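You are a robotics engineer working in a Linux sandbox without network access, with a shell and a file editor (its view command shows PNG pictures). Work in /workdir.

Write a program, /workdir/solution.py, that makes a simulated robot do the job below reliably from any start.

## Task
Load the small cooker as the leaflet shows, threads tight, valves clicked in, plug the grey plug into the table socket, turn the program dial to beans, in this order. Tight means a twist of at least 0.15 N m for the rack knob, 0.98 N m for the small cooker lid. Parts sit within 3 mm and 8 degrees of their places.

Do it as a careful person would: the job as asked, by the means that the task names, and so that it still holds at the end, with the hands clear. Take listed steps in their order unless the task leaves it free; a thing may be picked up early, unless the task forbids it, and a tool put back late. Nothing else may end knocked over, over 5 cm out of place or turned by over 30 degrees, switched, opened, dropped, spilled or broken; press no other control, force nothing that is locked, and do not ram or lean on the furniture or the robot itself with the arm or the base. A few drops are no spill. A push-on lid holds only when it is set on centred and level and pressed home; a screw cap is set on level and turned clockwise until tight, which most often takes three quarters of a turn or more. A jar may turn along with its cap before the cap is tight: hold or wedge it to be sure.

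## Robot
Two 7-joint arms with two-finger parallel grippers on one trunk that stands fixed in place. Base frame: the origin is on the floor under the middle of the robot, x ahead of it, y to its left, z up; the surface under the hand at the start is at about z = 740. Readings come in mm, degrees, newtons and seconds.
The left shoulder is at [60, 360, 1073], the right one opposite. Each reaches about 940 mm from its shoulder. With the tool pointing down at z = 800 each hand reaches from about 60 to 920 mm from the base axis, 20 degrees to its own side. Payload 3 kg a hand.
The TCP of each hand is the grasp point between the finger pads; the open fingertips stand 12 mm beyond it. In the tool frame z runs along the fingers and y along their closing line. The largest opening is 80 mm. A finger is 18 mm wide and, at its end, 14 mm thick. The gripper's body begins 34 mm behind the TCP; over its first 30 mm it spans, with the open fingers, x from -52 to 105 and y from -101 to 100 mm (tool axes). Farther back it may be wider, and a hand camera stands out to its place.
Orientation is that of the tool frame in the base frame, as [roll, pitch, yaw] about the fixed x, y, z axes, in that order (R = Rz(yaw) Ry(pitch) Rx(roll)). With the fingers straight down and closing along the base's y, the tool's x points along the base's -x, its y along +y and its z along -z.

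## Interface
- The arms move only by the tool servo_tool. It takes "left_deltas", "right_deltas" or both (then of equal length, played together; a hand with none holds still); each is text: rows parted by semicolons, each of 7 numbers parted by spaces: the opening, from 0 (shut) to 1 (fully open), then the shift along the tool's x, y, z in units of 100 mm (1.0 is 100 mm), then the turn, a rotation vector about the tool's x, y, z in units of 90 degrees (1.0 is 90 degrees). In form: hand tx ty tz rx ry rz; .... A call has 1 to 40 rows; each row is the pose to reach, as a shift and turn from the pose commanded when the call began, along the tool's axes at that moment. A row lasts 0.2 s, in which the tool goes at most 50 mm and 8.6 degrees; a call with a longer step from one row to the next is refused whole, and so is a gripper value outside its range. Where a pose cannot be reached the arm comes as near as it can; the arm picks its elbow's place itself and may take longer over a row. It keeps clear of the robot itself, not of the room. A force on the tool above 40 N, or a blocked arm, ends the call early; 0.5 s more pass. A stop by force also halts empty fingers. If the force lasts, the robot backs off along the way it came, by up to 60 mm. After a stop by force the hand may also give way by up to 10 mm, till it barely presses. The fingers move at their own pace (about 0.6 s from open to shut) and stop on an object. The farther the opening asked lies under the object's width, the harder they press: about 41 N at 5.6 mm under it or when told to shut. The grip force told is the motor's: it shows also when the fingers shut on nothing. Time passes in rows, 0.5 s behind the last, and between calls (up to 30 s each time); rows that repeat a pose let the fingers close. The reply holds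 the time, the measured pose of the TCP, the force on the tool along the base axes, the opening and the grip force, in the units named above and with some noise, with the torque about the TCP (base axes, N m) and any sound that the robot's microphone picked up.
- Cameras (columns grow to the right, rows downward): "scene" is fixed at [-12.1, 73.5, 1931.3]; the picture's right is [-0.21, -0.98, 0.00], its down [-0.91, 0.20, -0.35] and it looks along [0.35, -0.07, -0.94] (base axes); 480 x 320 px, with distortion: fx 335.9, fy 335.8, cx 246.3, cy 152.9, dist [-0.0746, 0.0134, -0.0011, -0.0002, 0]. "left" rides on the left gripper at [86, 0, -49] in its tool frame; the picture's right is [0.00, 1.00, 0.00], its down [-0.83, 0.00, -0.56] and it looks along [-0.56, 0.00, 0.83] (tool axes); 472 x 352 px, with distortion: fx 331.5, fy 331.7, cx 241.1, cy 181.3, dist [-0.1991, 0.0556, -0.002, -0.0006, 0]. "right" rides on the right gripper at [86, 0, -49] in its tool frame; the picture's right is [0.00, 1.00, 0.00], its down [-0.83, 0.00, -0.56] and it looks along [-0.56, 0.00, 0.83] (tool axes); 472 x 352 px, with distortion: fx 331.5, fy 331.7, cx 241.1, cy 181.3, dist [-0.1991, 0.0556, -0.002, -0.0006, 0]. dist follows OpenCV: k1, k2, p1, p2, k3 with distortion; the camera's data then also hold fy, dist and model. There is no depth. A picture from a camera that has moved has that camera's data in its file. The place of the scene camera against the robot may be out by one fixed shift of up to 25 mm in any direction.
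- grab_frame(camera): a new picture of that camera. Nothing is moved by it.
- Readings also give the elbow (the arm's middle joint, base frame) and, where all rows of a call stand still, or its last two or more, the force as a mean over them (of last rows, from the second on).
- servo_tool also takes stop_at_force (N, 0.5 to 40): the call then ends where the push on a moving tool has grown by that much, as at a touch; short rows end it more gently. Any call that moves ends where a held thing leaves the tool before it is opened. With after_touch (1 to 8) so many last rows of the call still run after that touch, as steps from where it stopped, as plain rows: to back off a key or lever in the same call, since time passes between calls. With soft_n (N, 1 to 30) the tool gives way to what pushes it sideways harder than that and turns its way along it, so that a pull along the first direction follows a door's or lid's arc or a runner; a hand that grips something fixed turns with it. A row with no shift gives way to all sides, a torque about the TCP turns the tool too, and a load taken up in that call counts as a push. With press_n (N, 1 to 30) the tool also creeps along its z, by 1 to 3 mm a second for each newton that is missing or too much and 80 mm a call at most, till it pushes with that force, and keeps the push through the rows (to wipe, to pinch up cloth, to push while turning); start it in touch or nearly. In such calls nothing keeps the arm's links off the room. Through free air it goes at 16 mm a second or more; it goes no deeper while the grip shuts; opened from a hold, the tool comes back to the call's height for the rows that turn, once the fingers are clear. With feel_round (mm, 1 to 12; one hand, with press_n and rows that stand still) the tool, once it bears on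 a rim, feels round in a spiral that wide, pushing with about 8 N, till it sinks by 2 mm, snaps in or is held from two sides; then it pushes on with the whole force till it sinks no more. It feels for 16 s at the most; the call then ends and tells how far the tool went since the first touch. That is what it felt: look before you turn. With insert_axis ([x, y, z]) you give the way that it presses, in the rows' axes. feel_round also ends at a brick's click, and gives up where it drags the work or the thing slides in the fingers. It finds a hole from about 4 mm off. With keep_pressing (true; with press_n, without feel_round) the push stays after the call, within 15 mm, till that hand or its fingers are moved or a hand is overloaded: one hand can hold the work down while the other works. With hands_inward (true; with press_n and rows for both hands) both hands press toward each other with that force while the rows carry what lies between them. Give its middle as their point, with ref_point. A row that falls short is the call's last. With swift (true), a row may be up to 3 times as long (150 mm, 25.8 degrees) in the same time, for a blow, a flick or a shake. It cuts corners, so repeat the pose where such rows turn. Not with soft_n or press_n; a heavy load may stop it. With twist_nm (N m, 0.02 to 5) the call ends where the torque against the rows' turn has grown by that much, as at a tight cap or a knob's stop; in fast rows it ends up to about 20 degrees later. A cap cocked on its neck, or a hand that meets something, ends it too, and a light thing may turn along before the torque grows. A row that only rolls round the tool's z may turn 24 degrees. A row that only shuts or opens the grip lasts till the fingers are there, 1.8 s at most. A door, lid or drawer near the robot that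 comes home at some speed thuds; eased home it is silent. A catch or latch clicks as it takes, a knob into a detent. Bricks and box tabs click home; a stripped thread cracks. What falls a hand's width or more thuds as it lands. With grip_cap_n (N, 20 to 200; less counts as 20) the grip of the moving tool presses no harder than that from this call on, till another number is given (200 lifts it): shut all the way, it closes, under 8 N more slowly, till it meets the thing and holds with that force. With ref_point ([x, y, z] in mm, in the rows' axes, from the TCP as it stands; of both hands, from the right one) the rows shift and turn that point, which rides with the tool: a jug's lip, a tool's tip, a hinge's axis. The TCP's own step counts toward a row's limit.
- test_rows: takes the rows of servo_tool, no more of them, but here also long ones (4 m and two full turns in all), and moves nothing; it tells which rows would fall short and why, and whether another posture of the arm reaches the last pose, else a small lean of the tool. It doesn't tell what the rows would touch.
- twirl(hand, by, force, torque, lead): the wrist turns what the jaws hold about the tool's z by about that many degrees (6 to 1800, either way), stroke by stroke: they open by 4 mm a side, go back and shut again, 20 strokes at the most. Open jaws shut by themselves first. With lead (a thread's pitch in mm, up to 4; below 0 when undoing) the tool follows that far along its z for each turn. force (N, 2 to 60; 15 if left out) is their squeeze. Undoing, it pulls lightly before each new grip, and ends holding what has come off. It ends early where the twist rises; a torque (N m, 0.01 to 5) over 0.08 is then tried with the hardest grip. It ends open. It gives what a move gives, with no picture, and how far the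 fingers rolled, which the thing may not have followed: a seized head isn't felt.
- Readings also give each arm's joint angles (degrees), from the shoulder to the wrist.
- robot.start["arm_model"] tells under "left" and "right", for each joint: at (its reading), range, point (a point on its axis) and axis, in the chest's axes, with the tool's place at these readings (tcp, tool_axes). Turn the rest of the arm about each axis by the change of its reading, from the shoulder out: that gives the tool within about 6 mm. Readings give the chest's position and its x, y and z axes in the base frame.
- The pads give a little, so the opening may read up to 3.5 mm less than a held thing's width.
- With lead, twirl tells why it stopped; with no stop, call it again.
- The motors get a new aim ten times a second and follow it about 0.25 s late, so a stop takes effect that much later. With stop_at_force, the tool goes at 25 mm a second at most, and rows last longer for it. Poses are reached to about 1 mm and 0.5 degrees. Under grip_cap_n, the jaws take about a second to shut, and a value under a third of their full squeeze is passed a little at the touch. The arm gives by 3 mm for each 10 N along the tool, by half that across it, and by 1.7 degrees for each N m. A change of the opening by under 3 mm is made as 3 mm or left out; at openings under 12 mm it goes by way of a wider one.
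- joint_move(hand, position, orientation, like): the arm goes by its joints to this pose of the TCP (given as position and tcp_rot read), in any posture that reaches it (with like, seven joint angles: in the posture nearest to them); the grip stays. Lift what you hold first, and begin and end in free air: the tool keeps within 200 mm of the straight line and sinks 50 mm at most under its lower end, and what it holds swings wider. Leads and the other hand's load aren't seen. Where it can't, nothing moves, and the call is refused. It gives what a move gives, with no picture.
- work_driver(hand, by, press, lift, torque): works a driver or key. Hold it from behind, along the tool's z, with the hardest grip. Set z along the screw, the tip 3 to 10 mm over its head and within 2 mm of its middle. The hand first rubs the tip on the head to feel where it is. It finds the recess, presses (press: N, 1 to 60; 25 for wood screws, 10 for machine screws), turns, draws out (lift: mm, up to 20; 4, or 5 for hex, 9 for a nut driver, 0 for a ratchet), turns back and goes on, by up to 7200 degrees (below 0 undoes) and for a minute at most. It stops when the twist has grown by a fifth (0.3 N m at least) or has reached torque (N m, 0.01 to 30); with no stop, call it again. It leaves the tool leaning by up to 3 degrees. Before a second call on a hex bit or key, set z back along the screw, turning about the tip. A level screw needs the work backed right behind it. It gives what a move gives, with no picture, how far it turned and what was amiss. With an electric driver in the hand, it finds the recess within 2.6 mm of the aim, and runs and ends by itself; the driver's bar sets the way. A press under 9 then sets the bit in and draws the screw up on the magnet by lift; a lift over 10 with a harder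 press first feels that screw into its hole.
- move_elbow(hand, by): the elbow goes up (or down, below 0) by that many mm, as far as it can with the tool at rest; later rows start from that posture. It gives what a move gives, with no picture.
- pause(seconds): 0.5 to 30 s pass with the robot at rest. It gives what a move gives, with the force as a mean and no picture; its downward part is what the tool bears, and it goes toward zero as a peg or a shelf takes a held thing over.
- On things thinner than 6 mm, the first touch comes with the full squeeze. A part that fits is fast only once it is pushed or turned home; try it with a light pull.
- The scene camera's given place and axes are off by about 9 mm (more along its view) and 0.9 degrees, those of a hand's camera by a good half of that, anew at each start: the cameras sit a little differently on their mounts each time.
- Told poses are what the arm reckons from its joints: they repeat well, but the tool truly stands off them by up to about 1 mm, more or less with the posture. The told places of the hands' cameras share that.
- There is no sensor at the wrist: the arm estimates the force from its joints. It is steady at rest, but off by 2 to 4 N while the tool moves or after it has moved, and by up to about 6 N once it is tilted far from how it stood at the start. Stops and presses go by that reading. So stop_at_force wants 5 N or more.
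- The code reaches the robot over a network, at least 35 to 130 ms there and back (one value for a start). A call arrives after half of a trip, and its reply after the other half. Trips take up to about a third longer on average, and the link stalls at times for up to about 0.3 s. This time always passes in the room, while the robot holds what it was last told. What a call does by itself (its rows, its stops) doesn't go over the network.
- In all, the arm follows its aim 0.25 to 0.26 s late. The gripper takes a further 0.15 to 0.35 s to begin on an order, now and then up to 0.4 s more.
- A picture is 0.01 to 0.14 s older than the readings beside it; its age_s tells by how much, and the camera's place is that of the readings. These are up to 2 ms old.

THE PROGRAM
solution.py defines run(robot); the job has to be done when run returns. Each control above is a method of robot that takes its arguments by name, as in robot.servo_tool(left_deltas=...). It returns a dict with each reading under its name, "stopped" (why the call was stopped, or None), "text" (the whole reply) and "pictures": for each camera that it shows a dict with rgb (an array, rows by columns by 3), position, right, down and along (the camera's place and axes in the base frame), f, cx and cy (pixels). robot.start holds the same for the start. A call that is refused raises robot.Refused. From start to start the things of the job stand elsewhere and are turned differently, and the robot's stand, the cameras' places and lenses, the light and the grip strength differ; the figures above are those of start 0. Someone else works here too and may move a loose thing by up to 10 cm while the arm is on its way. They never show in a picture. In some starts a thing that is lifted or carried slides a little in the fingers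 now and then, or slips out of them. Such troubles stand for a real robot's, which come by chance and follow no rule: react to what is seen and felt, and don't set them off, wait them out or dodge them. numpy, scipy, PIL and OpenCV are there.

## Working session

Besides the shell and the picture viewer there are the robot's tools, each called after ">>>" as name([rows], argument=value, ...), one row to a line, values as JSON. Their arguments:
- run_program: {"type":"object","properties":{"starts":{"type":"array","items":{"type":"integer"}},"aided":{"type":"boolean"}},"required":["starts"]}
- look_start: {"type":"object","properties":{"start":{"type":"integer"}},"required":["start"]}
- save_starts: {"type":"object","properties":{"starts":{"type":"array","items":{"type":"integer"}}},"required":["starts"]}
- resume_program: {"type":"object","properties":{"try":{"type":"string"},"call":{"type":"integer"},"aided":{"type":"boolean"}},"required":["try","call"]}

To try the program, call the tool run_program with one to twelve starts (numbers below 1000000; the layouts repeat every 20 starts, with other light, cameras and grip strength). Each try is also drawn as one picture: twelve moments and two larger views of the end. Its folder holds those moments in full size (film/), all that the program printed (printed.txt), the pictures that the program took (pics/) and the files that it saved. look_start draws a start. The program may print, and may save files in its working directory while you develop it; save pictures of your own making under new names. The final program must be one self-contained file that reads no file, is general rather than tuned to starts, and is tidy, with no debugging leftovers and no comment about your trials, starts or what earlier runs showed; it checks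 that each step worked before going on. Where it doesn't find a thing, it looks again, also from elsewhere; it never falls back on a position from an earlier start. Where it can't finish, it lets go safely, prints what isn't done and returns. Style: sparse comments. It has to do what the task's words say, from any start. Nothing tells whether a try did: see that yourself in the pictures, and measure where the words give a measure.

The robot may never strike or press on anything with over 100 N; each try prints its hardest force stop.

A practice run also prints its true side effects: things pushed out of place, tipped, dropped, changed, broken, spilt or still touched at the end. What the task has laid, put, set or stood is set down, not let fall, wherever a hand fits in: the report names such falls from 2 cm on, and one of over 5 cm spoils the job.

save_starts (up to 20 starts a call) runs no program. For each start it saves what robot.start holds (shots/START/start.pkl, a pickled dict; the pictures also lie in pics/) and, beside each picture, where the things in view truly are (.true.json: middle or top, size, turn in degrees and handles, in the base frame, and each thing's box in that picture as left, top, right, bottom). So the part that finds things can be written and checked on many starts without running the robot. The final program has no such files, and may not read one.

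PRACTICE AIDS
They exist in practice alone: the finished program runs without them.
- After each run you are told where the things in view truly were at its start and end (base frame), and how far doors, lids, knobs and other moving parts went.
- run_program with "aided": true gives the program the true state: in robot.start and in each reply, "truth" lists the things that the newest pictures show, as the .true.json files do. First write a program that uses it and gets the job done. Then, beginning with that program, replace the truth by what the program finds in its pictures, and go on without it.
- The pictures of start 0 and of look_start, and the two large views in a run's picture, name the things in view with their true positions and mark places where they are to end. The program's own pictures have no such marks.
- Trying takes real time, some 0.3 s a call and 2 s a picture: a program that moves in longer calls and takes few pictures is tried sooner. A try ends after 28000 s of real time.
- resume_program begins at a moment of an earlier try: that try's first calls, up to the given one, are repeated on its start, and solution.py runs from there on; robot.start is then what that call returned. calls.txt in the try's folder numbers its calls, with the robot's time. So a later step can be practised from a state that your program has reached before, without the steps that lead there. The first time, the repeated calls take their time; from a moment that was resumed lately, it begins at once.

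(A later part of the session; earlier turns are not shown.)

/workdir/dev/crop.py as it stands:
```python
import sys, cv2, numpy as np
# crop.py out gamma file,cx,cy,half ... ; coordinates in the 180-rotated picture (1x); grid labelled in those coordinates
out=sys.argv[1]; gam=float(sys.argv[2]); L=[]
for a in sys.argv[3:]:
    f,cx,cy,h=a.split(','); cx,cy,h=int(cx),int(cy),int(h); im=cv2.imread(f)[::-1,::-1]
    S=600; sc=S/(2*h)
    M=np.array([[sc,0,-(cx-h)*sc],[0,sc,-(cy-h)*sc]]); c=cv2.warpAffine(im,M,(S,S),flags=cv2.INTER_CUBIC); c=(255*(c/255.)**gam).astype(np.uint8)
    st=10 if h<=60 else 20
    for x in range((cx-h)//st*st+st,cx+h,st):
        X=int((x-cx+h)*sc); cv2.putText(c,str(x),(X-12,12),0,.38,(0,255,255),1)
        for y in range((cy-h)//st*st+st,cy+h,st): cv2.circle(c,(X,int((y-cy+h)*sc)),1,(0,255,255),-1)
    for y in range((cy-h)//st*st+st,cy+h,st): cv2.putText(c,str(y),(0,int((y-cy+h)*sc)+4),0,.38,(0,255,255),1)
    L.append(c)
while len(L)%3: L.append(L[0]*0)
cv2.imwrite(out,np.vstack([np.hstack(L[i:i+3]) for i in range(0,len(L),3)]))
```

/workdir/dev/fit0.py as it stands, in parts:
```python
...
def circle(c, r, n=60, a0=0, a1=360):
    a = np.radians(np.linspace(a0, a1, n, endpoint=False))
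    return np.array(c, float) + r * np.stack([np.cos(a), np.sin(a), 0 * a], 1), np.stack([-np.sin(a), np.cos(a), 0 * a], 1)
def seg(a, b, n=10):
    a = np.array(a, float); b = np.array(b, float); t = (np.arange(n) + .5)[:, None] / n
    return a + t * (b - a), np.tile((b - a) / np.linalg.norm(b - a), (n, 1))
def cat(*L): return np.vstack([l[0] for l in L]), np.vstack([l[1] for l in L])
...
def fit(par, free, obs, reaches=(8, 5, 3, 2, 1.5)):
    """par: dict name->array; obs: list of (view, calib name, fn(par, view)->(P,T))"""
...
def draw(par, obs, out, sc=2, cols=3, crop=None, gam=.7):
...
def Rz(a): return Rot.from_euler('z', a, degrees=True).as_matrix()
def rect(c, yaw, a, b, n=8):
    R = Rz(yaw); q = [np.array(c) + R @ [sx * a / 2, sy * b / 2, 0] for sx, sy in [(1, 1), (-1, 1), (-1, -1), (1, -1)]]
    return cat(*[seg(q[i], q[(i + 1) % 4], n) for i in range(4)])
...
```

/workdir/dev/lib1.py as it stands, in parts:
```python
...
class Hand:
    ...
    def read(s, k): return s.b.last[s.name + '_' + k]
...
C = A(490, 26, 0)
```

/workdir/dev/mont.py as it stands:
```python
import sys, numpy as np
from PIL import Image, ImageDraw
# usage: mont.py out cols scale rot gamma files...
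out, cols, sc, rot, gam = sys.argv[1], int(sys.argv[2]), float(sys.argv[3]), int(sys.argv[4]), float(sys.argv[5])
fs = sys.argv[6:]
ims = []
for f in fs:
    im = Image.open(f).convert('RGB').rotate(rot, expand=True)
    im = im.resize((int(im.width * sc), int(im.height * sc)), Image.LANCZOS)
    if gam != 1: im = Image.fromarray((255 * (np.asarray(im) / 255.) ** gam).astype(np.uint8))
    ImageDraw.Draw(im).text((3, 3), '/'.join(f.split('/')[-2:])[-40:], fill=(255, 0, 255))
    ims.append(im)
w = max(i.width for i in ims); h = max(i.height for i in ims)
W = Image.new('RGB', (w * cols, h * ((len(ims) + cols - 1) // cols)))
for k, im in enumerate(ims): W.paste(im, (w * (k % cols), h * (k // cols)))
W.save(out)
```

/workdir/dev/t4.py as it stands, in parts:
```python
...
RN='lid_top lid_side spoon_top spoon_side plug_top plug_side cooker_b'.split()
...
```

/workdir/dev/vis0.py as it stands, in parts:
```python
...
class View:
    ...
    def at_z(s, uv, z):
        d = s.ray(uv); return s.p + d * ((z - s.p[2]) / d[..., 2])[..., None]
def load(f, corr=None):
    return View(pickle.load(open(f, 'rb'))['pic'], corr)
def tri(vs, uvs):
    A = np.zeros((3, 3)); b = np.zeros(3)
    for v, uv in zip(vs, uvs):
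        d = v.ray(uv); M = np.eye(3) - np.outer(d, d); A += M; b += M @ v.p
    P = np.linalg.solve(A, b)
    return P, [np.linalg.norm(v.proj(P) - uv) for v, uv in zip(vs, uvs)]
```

View /workdir/tmp/a.png

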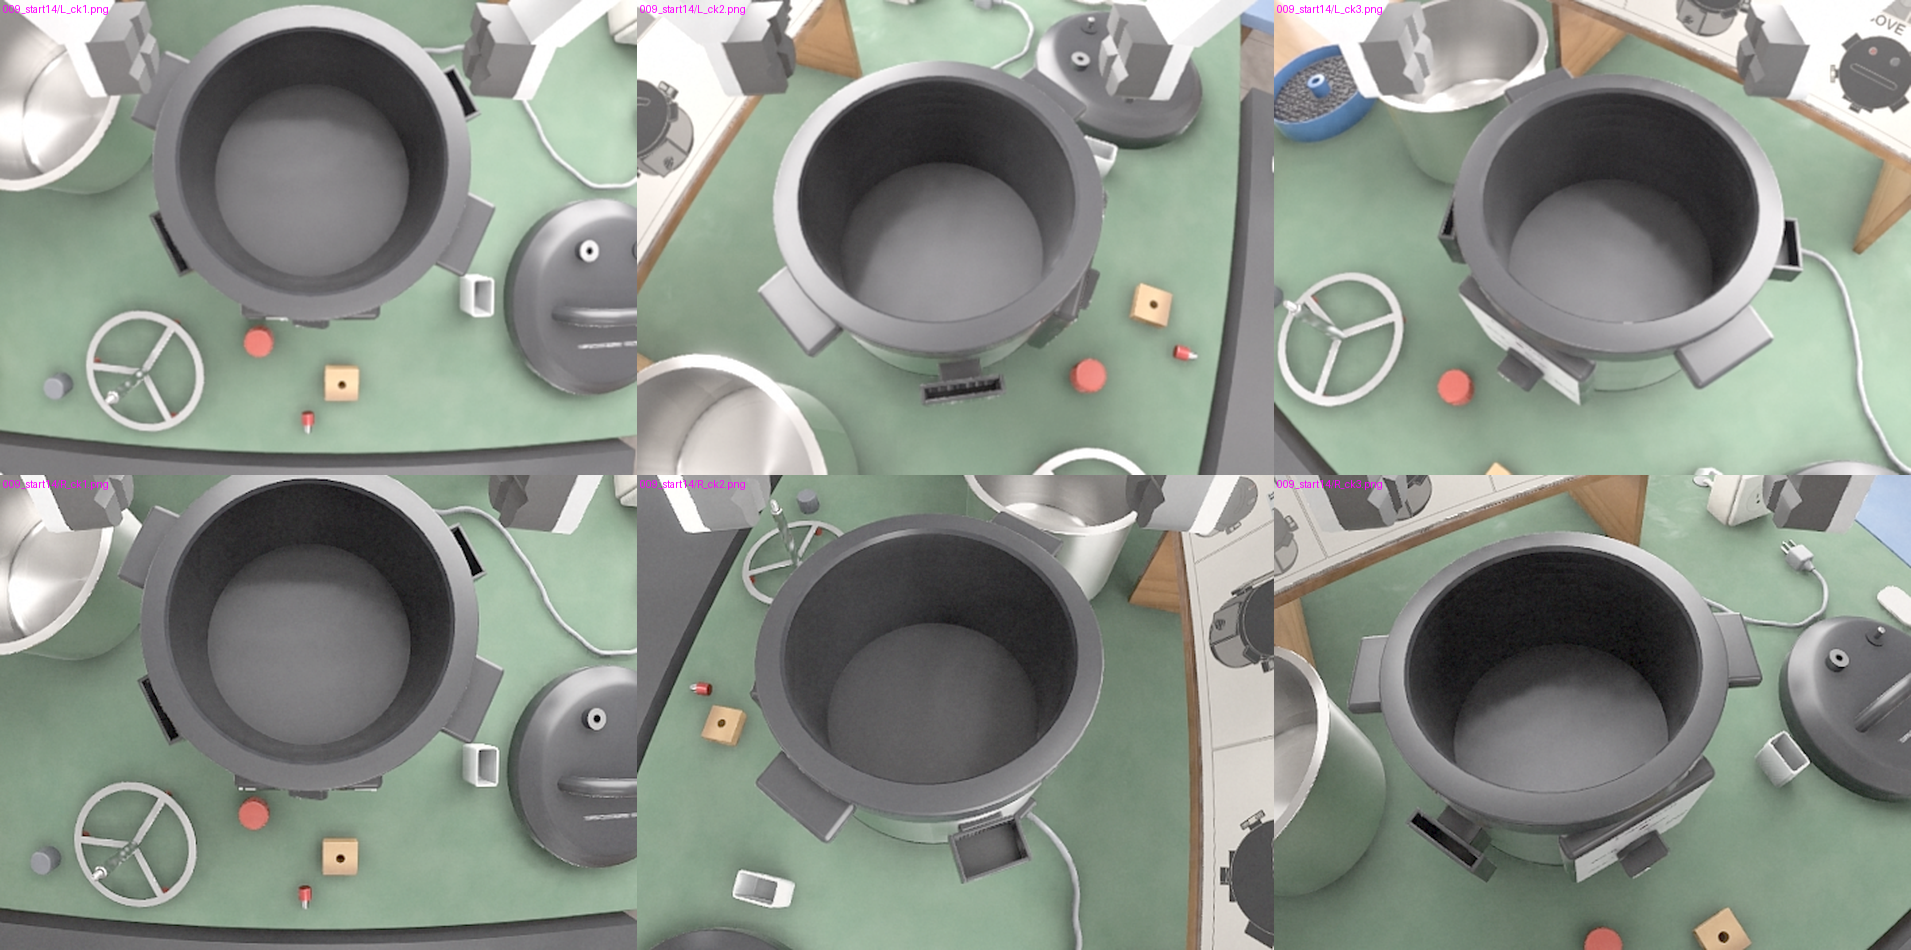

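```bash
cd /workdir; cat > dev/t6.py <<'E'
exec(open('dev/fit0.py').read())
import sys
def pol(r,az,z,t=0): return Rz(az)@np.array([r,t,z])
for s in sys.argv[1:]:
    d=f'runs/009_start{s}/'; T=pickle.load(open(d+'T.pkl','rb')); C=T['small cooker']*[1,1,0]+[2,2,0]
    V={n:load(d+n+'.pkl') for n in 'L_ck1 L_ck2 L_ck3 R_ck1 R_ck2 R_ck3 L_dial L_over R_over L_pot R_leaf L_small1 L_small2 R_lid R_sock R_plug'.split()}
    obs=[]
    def add(names,f):
        for n in names.split(): obs.append((V[n],n[0],f))
    par=dict(L=np.zeros(6),R=np.zeros(6),c=C[:2],ck=[113.7,97.2,925],sp=[136,120,870,12,57],dr=[135,-62,873,30,45],hd=[137,65,920,50],pan=[120,50,784,890],fl=[93,800],blk=[-220,-35])
    c=lambda p:np.array([*p['c'],0])
    add('L_ck1 L_ck2 L_ck3 R_ck1 R_ck2 R_ck3',lambda p,v:cat(*[circle(c(p)+[0,0,p['ck'][2]],r) for r in p['ck'][:2]]))
    add('L_ck1 L_ck2 R_ck1 R_ck2 L_over R_over L_small1',lambda p,v:cat(rect(c(p)+[*p['blk'],756],0,36,36),circle(c(p)+[*p['blk'],756],4.3,12)))
    import io,contextlib
    with contextlib.redirect_stdout(io.StringIO()):
        par=fit(par,['L','R'],obs,(12,8,6,4))
        par=fit(par,['L','R','blk'],obs,(3,2))
    add('L_ck2 L_dial L_over R_ck3 L_small2',lambda p,v:rect(c(p)+pol(*p['sp'][:3]),p['sp'][1],*p['sp'][3:]))
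    add('R_ck2',lambda p,v:rect(c(p)+pol(*p['dr'][:3]),p['dr'][1],*p['dr'][3:]))
    def outer(p,v):
        r,a,z,w,l=p['dr']; f=lambda rr,t:c(p)+pol(rr,a,z,t)
        return cat(seg(f(r+w/2,-l/2),f(r+w/2,l/2)),seg(f(r+w/2,-l/2),f(r+w/2-8,-l/2),3),seg(f(r+w/2,l/2),f(r+w/2-8,l/2),3))
    add('L_ck1 L_ck3 R_ck1 R_over',outer)
    def panel(p,v):
        x,y,z0,z1=p['pan']; f=lambda a,b:c(p)+[-x,a,b]
        return cat(seg(f(y,z0),f(-y,z0)),seg(f(y,z1),f(-y,z1)),seg(f(y,z0),f(y,z1)),seg(f(-y,z0),f(-y,z1)))
    add('L_dial L_small1',panel)
    print('start',s)
    par=fit(par,['L','R','blk','ck','sp','dr','pan'],obs,(4,3,2,1.5))
    draw(par,[o for o in obs if o[0] in [V[n] for n in 'L_ck2 R_ck2 L_dial R_ck3'.split()]],f'tmp/f{s}.png',2,2)
E
python dev/t6.py 14 1 2 3 19
```

```text
start 14
n 1229 med 0.23627731386646603
   L [  1.05  -2.57 -10.09  -0.4    0.07  -0.49] +- [0.23 0.29 0.26 0.04 0.04 0.03]
   R [ 0.24 -5.41  8.97  0.12 -0.11 -0.43] +- [0.22 0.25 0.25 0.04 0.04 0.04]
   blk [-219.28  -35.38] +- [0.14 0.13]
   ck [114.46  97.34 924.94] +- [0.11 0.1  0.17]
   sp [134.57 118.58 869.66  10.8   55.61] +- [0.12 0.06 0.2  0.16 0.22]
   dr [134.29 -61.82 872.79  25.66  42.11] +- [0.14 0.06 0.46 0.31 0.21]
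   pan [116.98  51.21 780.38 887.92] +- [0.22 0.13 0.36 0.32]
start 1
n 1231 med 0.2732798990537647
   L [-3.3  -0.1  -3.73 -0.15 -0.04  0.13] +- [0.27 0.33 0.28 0.05 0.04 0.04]
   R [-1.    2.98  5.03  0.08  0.06 -0.21] +- [0.22 0.28 0.26 0.04 0.04 0.04]
   blk [-219.17  -34.38] +- [0.13 0.14]
   ck [113.07  96.13 925.37] +- [0.13 0.11 0.18]
   sp [133.17 118.58 870.29   9.82  55.06] +- [0.15 0.05 0.2  0.25 0.21]
   dr [132.63 -61.31 870.57  27.73  44.1 ] +- [0.16 0.06 0.4  0.25 0.22]
   pan [116.43  51.13 781.64 889.02] +- [0.22 0.16 0.37 0.47]
start 2
n 1241 med 0.24276330523380915
   L [ 3.56 -6.9  -1.44 -0.22 -0.27  0.43] +- [0.21 0.33 0.31 0.06 0.04 0.04]
   R [ 3.03  6.23 12.7  -0.5  -0.23  0.42] +- [0.2  0.26 0.26 0.04 0.03 0.03]
   blk [-219.39  -34.98] +- [0.14 0.12]
   ck [114.39  97.3  923.76] +- [0.11 0.1  0.18]
   sp [134.41 118.41 868.35  11.05  55.61] +- [0.14 0.05 0.22 0.18 0.16]
   dr [133.52 -62.08 873.23  25.89  41.8 ] +- [0.15 0.07 0.45 0.25 0.24]
   pan [120.33  49.94 784.26 889.06] +- [0.24 0.13 0.37 0.35]
start 3
n 1151 med 0.4127533130244805
   L [ -0.19  -0.75 -11.36   0.22  -0.57  -0.27] +- [0.28 0.35 0.34 0.06 0.05 0.03]
   R [-1.01 -0.61  4.26  0.01 -0.21  0.55] +- [0.32 0.3  0.32 0.04 0.05 0.05]
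   blk [-220.51  -34.52] +- [0.16 0.18]
   ck [114.82  97.32 925.05] +- [0.14 0.12 0.2 ]
   sp [135.58 119.33 872.28   9.94  55.74] +- [0.15 0.05 0.25 0.22 0.21]
   dr [133.54 -62.19 873.29  27.1   43.69] +- [0.16 0.08 0.48 0.25 0.26]
   pan [116.42  52.33 777.32 886.58] +- [0.23 0.16 0.4  0.35]
start 19
n 1201 med 0.1726011642036243
   L [ 4.04  0.03  2.45  0.06 -0.05  0.71] +- [0.19 0.24 0.21 0.04 0.03 0.03]
   R [ 2.26 -1.67 -2.31 -0.09 -0.45 -0.11] +- [0.23 0.27 0.21 0.04 0.04 0.03]
   blk [-220.07  -34.79] +- [0.14 0.12]
   ck [114.25  97.31 924.57] +- [0.1  0.09 0.15]
   sp [134.59 118.62 869.27  10.52  55.82] +- [0.11 0.05 0.18 0.15 0.21]
   dr [131.06 -61.91 874.03  29.97  41.44] +- [0.28 0.11 0.36 0.5  0.45]
   pan [116.69  51.07 779.86 887.66] +- [0.18 0.12 0.31 0.3 ]
```

View /workdir/tmp/f14.png

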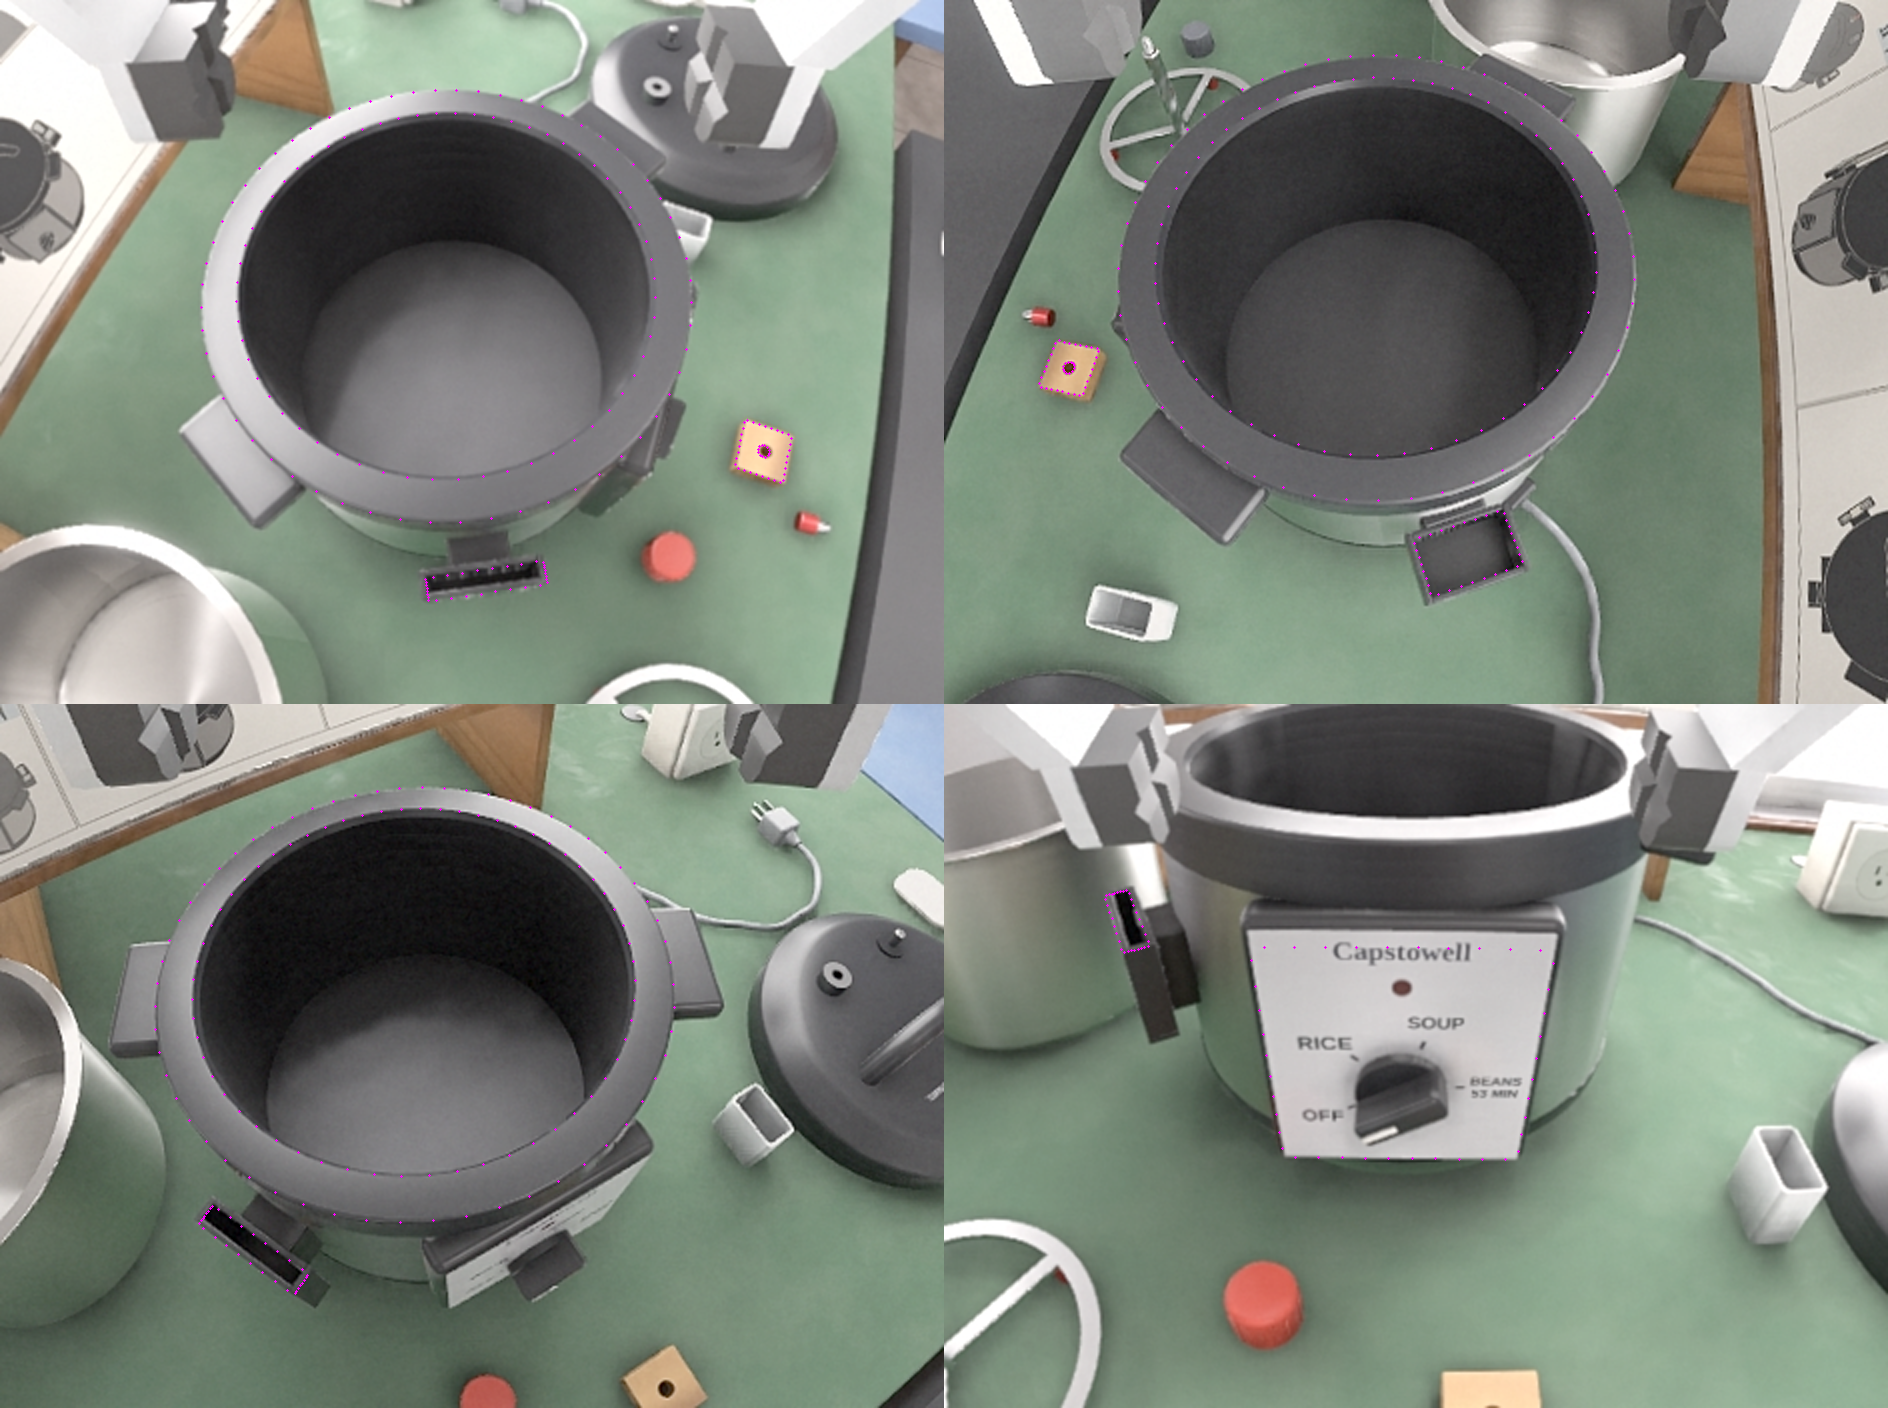

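View /workdir/start0/pics/000_scene.png

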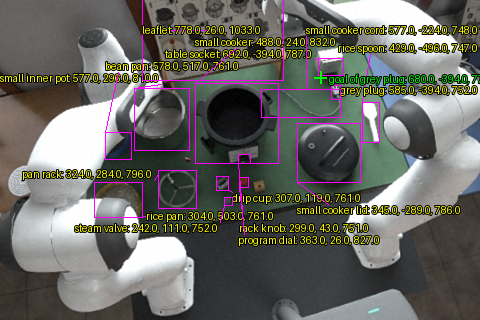

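```bash
cd /workdir; cat > dev/t7.py <<'E'
exec(open('dev/fit0.py').read())
d='runs/009_start14/'; T=pickle.load(open(d+'T.pkl','rb')); C=T['small cooker']*[1,1,0]+[2,2,0]
cor=dict(L=np.array([1.05,-2.57,-10.09,-0.4,0.07,-0.49]),R=np.array([0.24,-5.41,8.97,0.12,-0.11,-0.43]))
V={n:load(d+n+'.pkl',cor[n[0]]) for n in 'L_ck1 L_ck2 L_ck3 R_ck1 R_ck2 R_ck3 L_dial L_over R_over L_pot R_leaf L_small1 L_small2 R_lid R_sock R_plug L_bean R_spoon'.split()}
def px(x,y,sc): return np.array([471-((x%(472*sc)+.5)/sc-.5),351-((y%(352*sc)+.5)/sc-.5)])
def TR(tag,*a):
    P,e=tri([V[x[0]] for x in a],[px(*x[1:]) for x in a]); print(tag,P-C,np.array(e))
E
d=runs/009_start14; python dev/mont.py tmp/a.png 2 2 180 0.7 $d/R_leaf.png $d/L_pot.png $d/R_sock.png $d/R_plug.png
```

```text
(no output)
```

View /workdir/tmp/a.png

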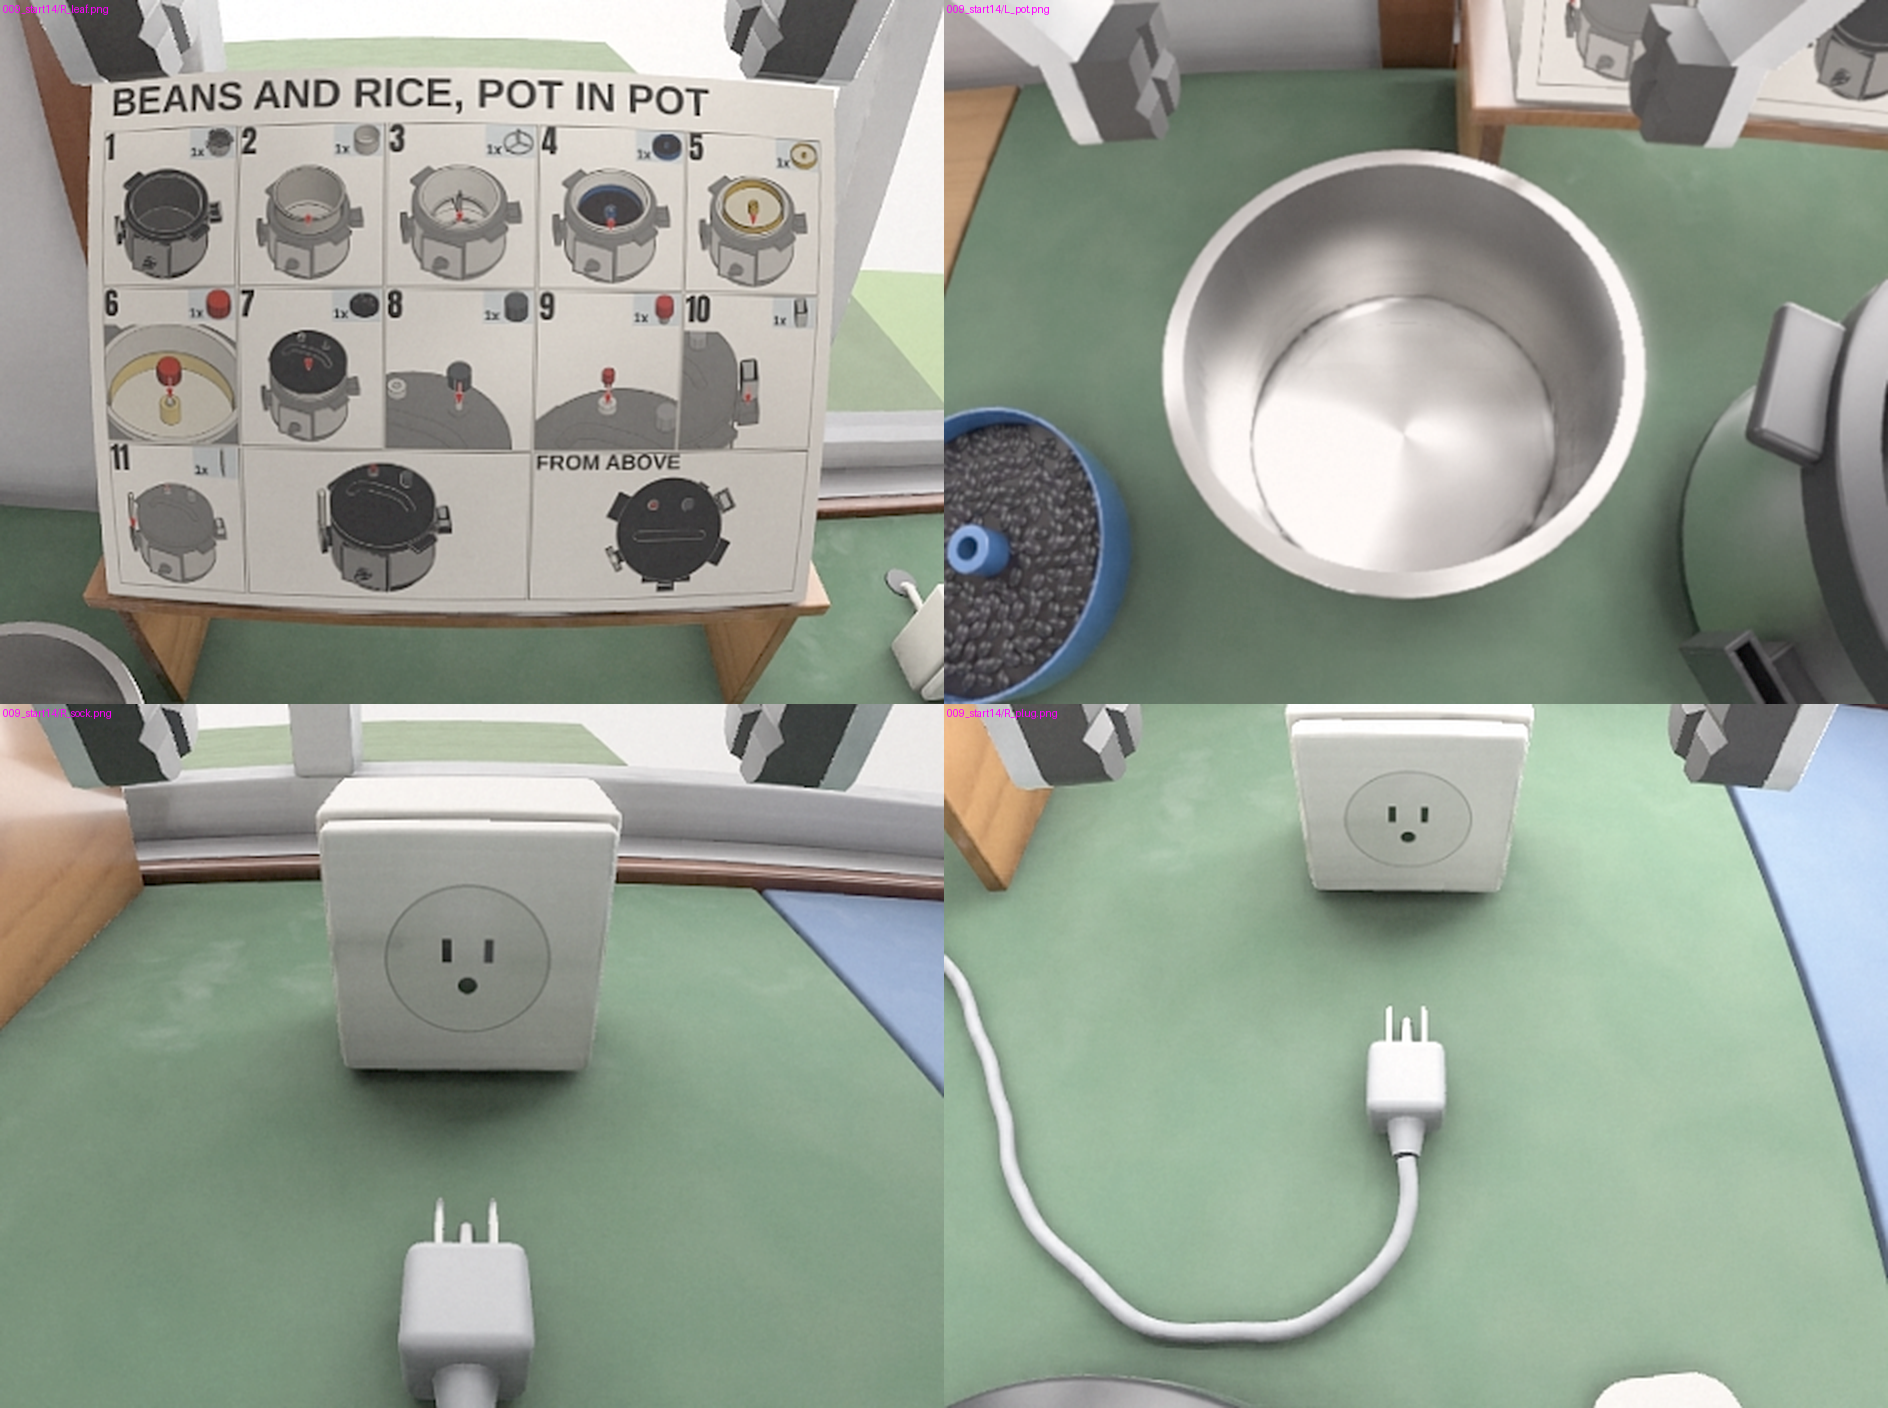

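```bash
cd /workdir; cat >> dev/t7.py <<'E'
TR('shelf',('R_leaf',85,596,2),('L_pot',1473,108,2))
print(V['R_leaf'].at_z(px(829,603,2),900)-C, V['R_leaf'].at_z(px(85,596,2),900)-C)
print('legs',V['R_plug'].at_z(px(1005,890,2),740)-C,V['R_plug'].at_z(px(990,890,2),740)-C,V['R_sock'].at_z(px(143,885,2),740)-C, 'table back',V['R_sock'].at_z(px(700,888,2),740)-C,V['R_sock'].at_z(px(762,890,2),740)-C)
for n,a,b in [('TL',(321,822),(1291,722)),('TR',(618,824),(1527,727)),('BL',(346,1067),(1313,889)),('BR',(587,1069),(1500,890)),('slotL',(446.5,950.5),(1392,814)),('slotR',(488.5,951),(1424,815)),('gnd',(467,985.5),(1407.5,837)),('pinL',(439,1200),(1389,1007)),('pinR',(492,1200),(1424,1007)),('pinG',(466,1224),(1406.5,1018))]:
    TR(n,('R_sock',*a,2),('R_plug',*b,2))
print(T['grey plug']-C,T['table socket']-C)
for u in [(1370,1042),(1443,1042),(1368,1103),(1445,1103)]: print(V['R_plug'].at_z(px(*u,2),763.5)-C)
E
python dev/t7.py
```

```text
shelf [193.84 228.17 896.04] [0.13 0.17]
[ 191.83 -230.19  900.  ] [191.56 225.66 900.  ]
legs [ 201.53 -221.69  740.  ] [ 202.11 -212.74  740.  ] [ 389.23 -219.9   740.  ] table back [ 385.53 -566.27  740.  ] [ 387.57 -607.9   740.  ]
TL [ 197.53 -379.88  828.12] [0.49 0.39]
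TR [ 193.44 -464.06  829.59] [1.08 0.86]
BL [ 192.26 -380.62  744.66] [1.23 0.94]
BR [ 191.8  -464.23  745.26] [0.28 0.22]
slotL [ 190.11 -416.05  790.43] [0.56 0.43]
slotR [ 189.15 -428.64  790.89] [0.67 0.52]
gnd [ 189.58 -422.33  778.67] [0.63 0.48]
pinL [ 122.28 -415.58  755.59] [0.51 0.33]
pinR [ 122.13 -428.78  755.96] [0.43 0.28]
pinG [ 124.56 -422.39  743.93] [0.58 0.38]
[  95. -420.  752.] [ 202. -420.  787.]
[ 102.57 -409.01  763.5 ]
[ 102.79 -434.81  763.5 ]
[  79.04 -409.    763.5 ]
[  79.25 -434.92  763.5 ]
```

```bash
cd /workdir; d=runs/004_start0; python dev/mont.py tmp/a.png 2 2 180 1.2 $d/spoon_side.png $d/spoon_top.png $d/small_a.png $d/lid_side.png
```

```text
(no output)
```

View /workdir/tmp/a.png

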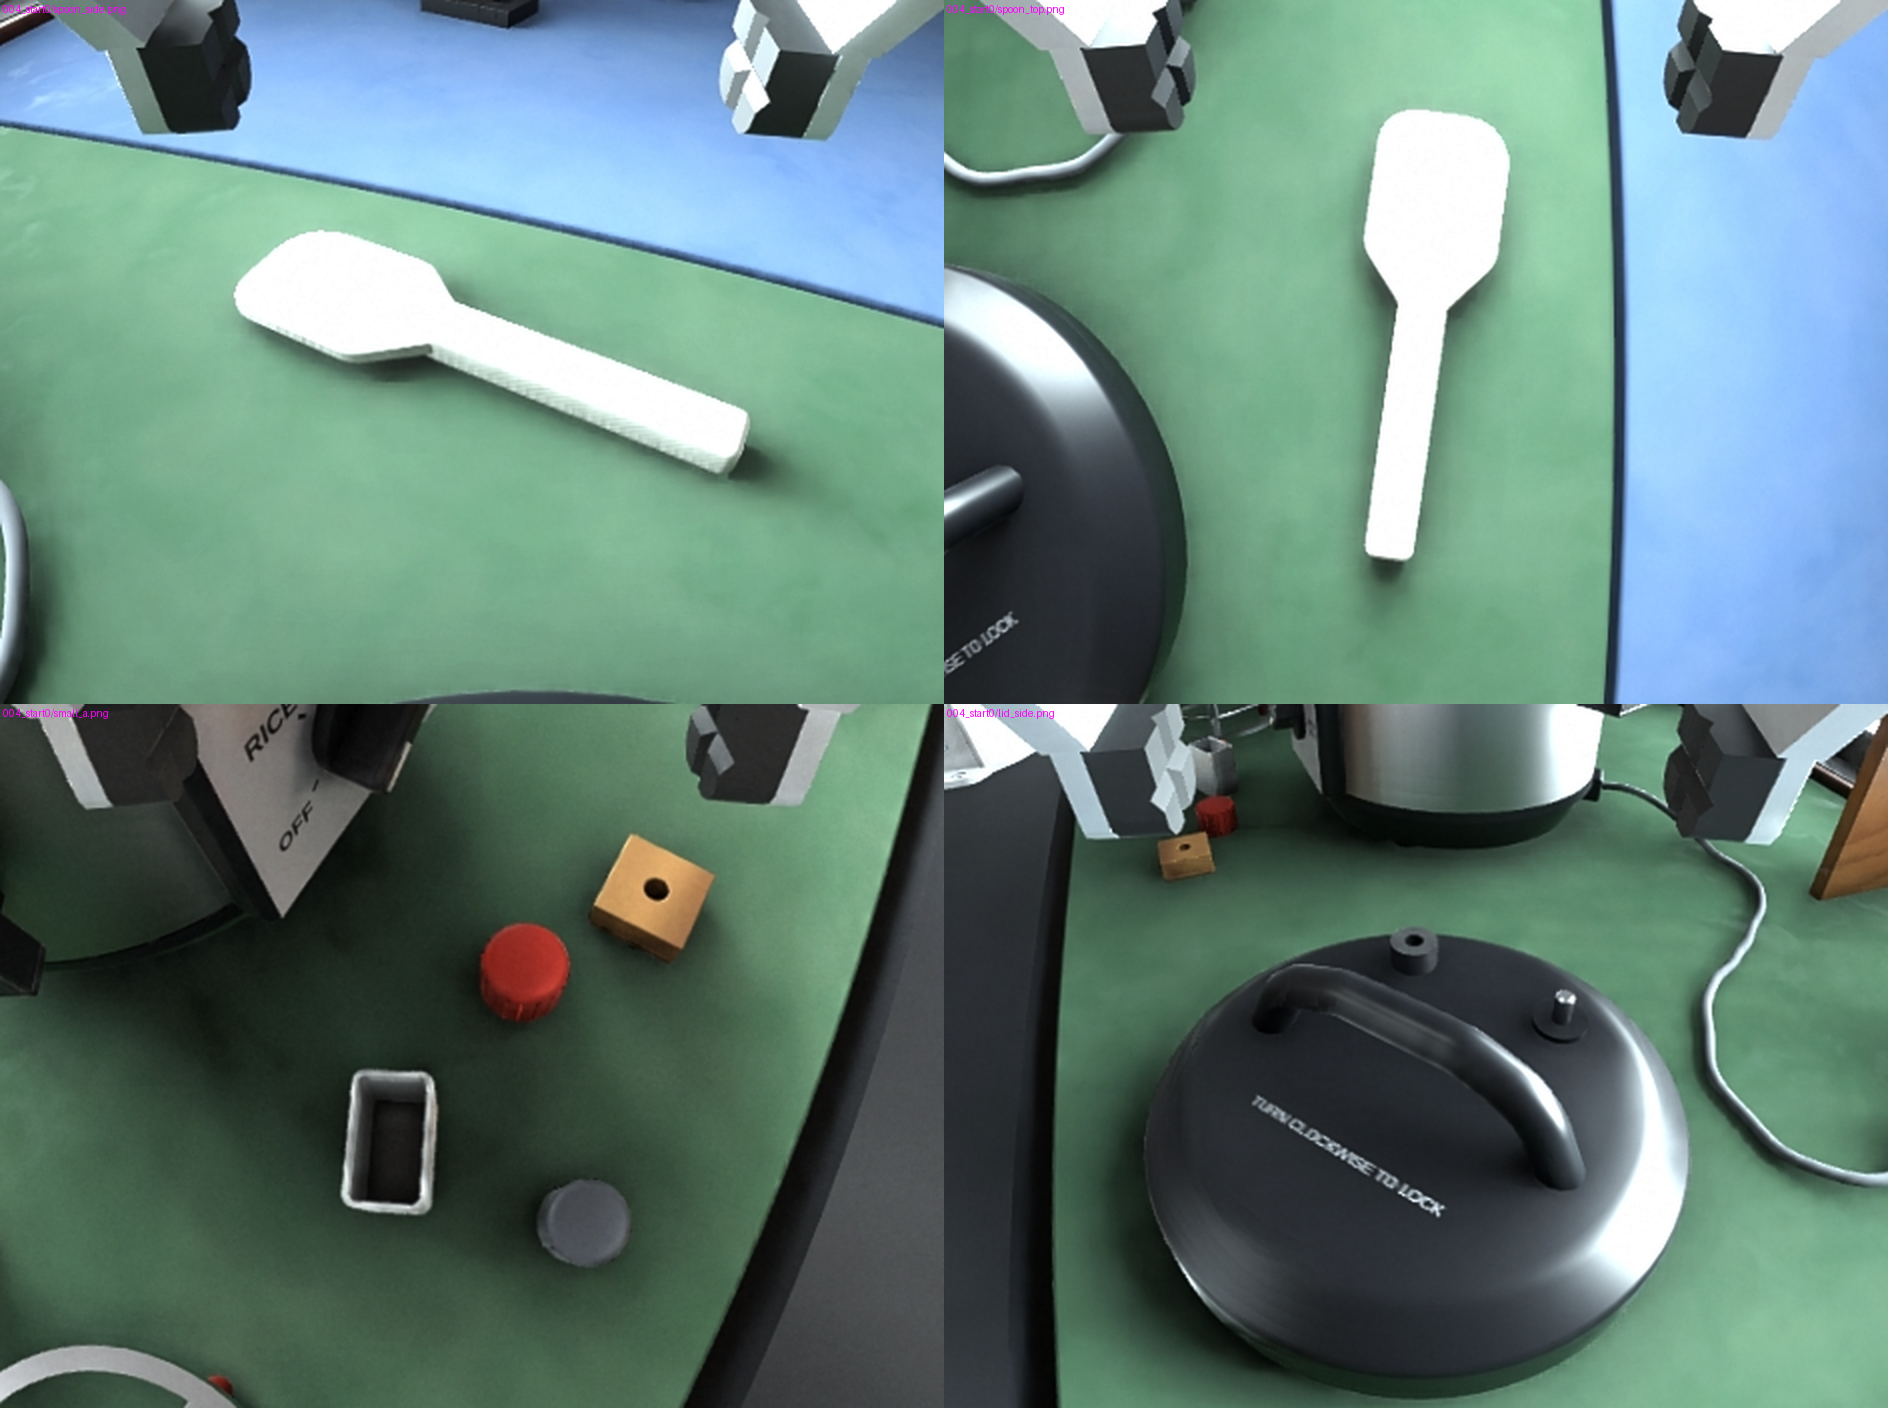

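```bash
cd /workdir; cat > dev/t8.py <<'E'
__name__='x'; exec(open('dev/t4.py').read())
CR=np.array([3.9,-.3,-4.6,0,.17,-.22])
for n in RN: V[n].set(CR)
o=np.array([429,-496,740])
def TT(tag,a,b):
    P,e=tri([V['spoon_side'],V['spoon_top']],[px(*a),px(*b)]); print(tag,Rz(8)@(P-o),np.array(e))
TT('neckL',(431,345),(1398,305)); TT('neckR',(456,301),(1447,311)); TT('shL',(348,355),(1364,246)); TT('shR',(433,266),(1498,262)); TT('endL',(724,461),(1366,553)); TT('endR',(748,413),(1412,558))
for u in [(1364,246),(1378,132),(1386,118),(1404,110),(1480,117),(1500,130),(1509,155),(1498,262),(1447,311),(1412,556),(1366,551),(1398,305)]:
    print(Rz(8)@(V['spoon_top'].at_z(px(*u),750)-o))
E
python dev/t8.py; python dev/crop.py tmp/a.png 2.5 runs/004_start0/spoon_side.png,190,160,60 runs/004_start0/spoon_side.png,340,205,50 runs/004_start0/lid_side.png,275,135,60
```

```text
neckL [10.5   9.21  9.51] [0.06 0.05]
neckR [10.99 -8.62 13.18] [0.8 0.7]
shL [30.6  24.78  9.35] [0.11 0.09]
shR [ 31.17 -26.06   7.18] [0.99 0.93]
endL [-81.9    8.79   9.98] [2.36 1.7 ]
endR [-82.69  -8.9   11.42] [0.8  0.61]
[30.46 24.69 10.  ]
[74.36 25.67 10.  ]
[80.24 23.45 10.  ]
[84.3  17.14 10.  ]
[ 85.67 -11.76  10.  ]
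[ 81.71 -19.92  10.  ]
[ 72.47 -24.46  10.  ]
[ 31.4  -25.39  10.  ]
[10.72 -9.03 10.  ]
[-81.91  -8.77  10.  ]
[-82.41   8.6   10.  ]
[10.44  9.19 10.  ]
```

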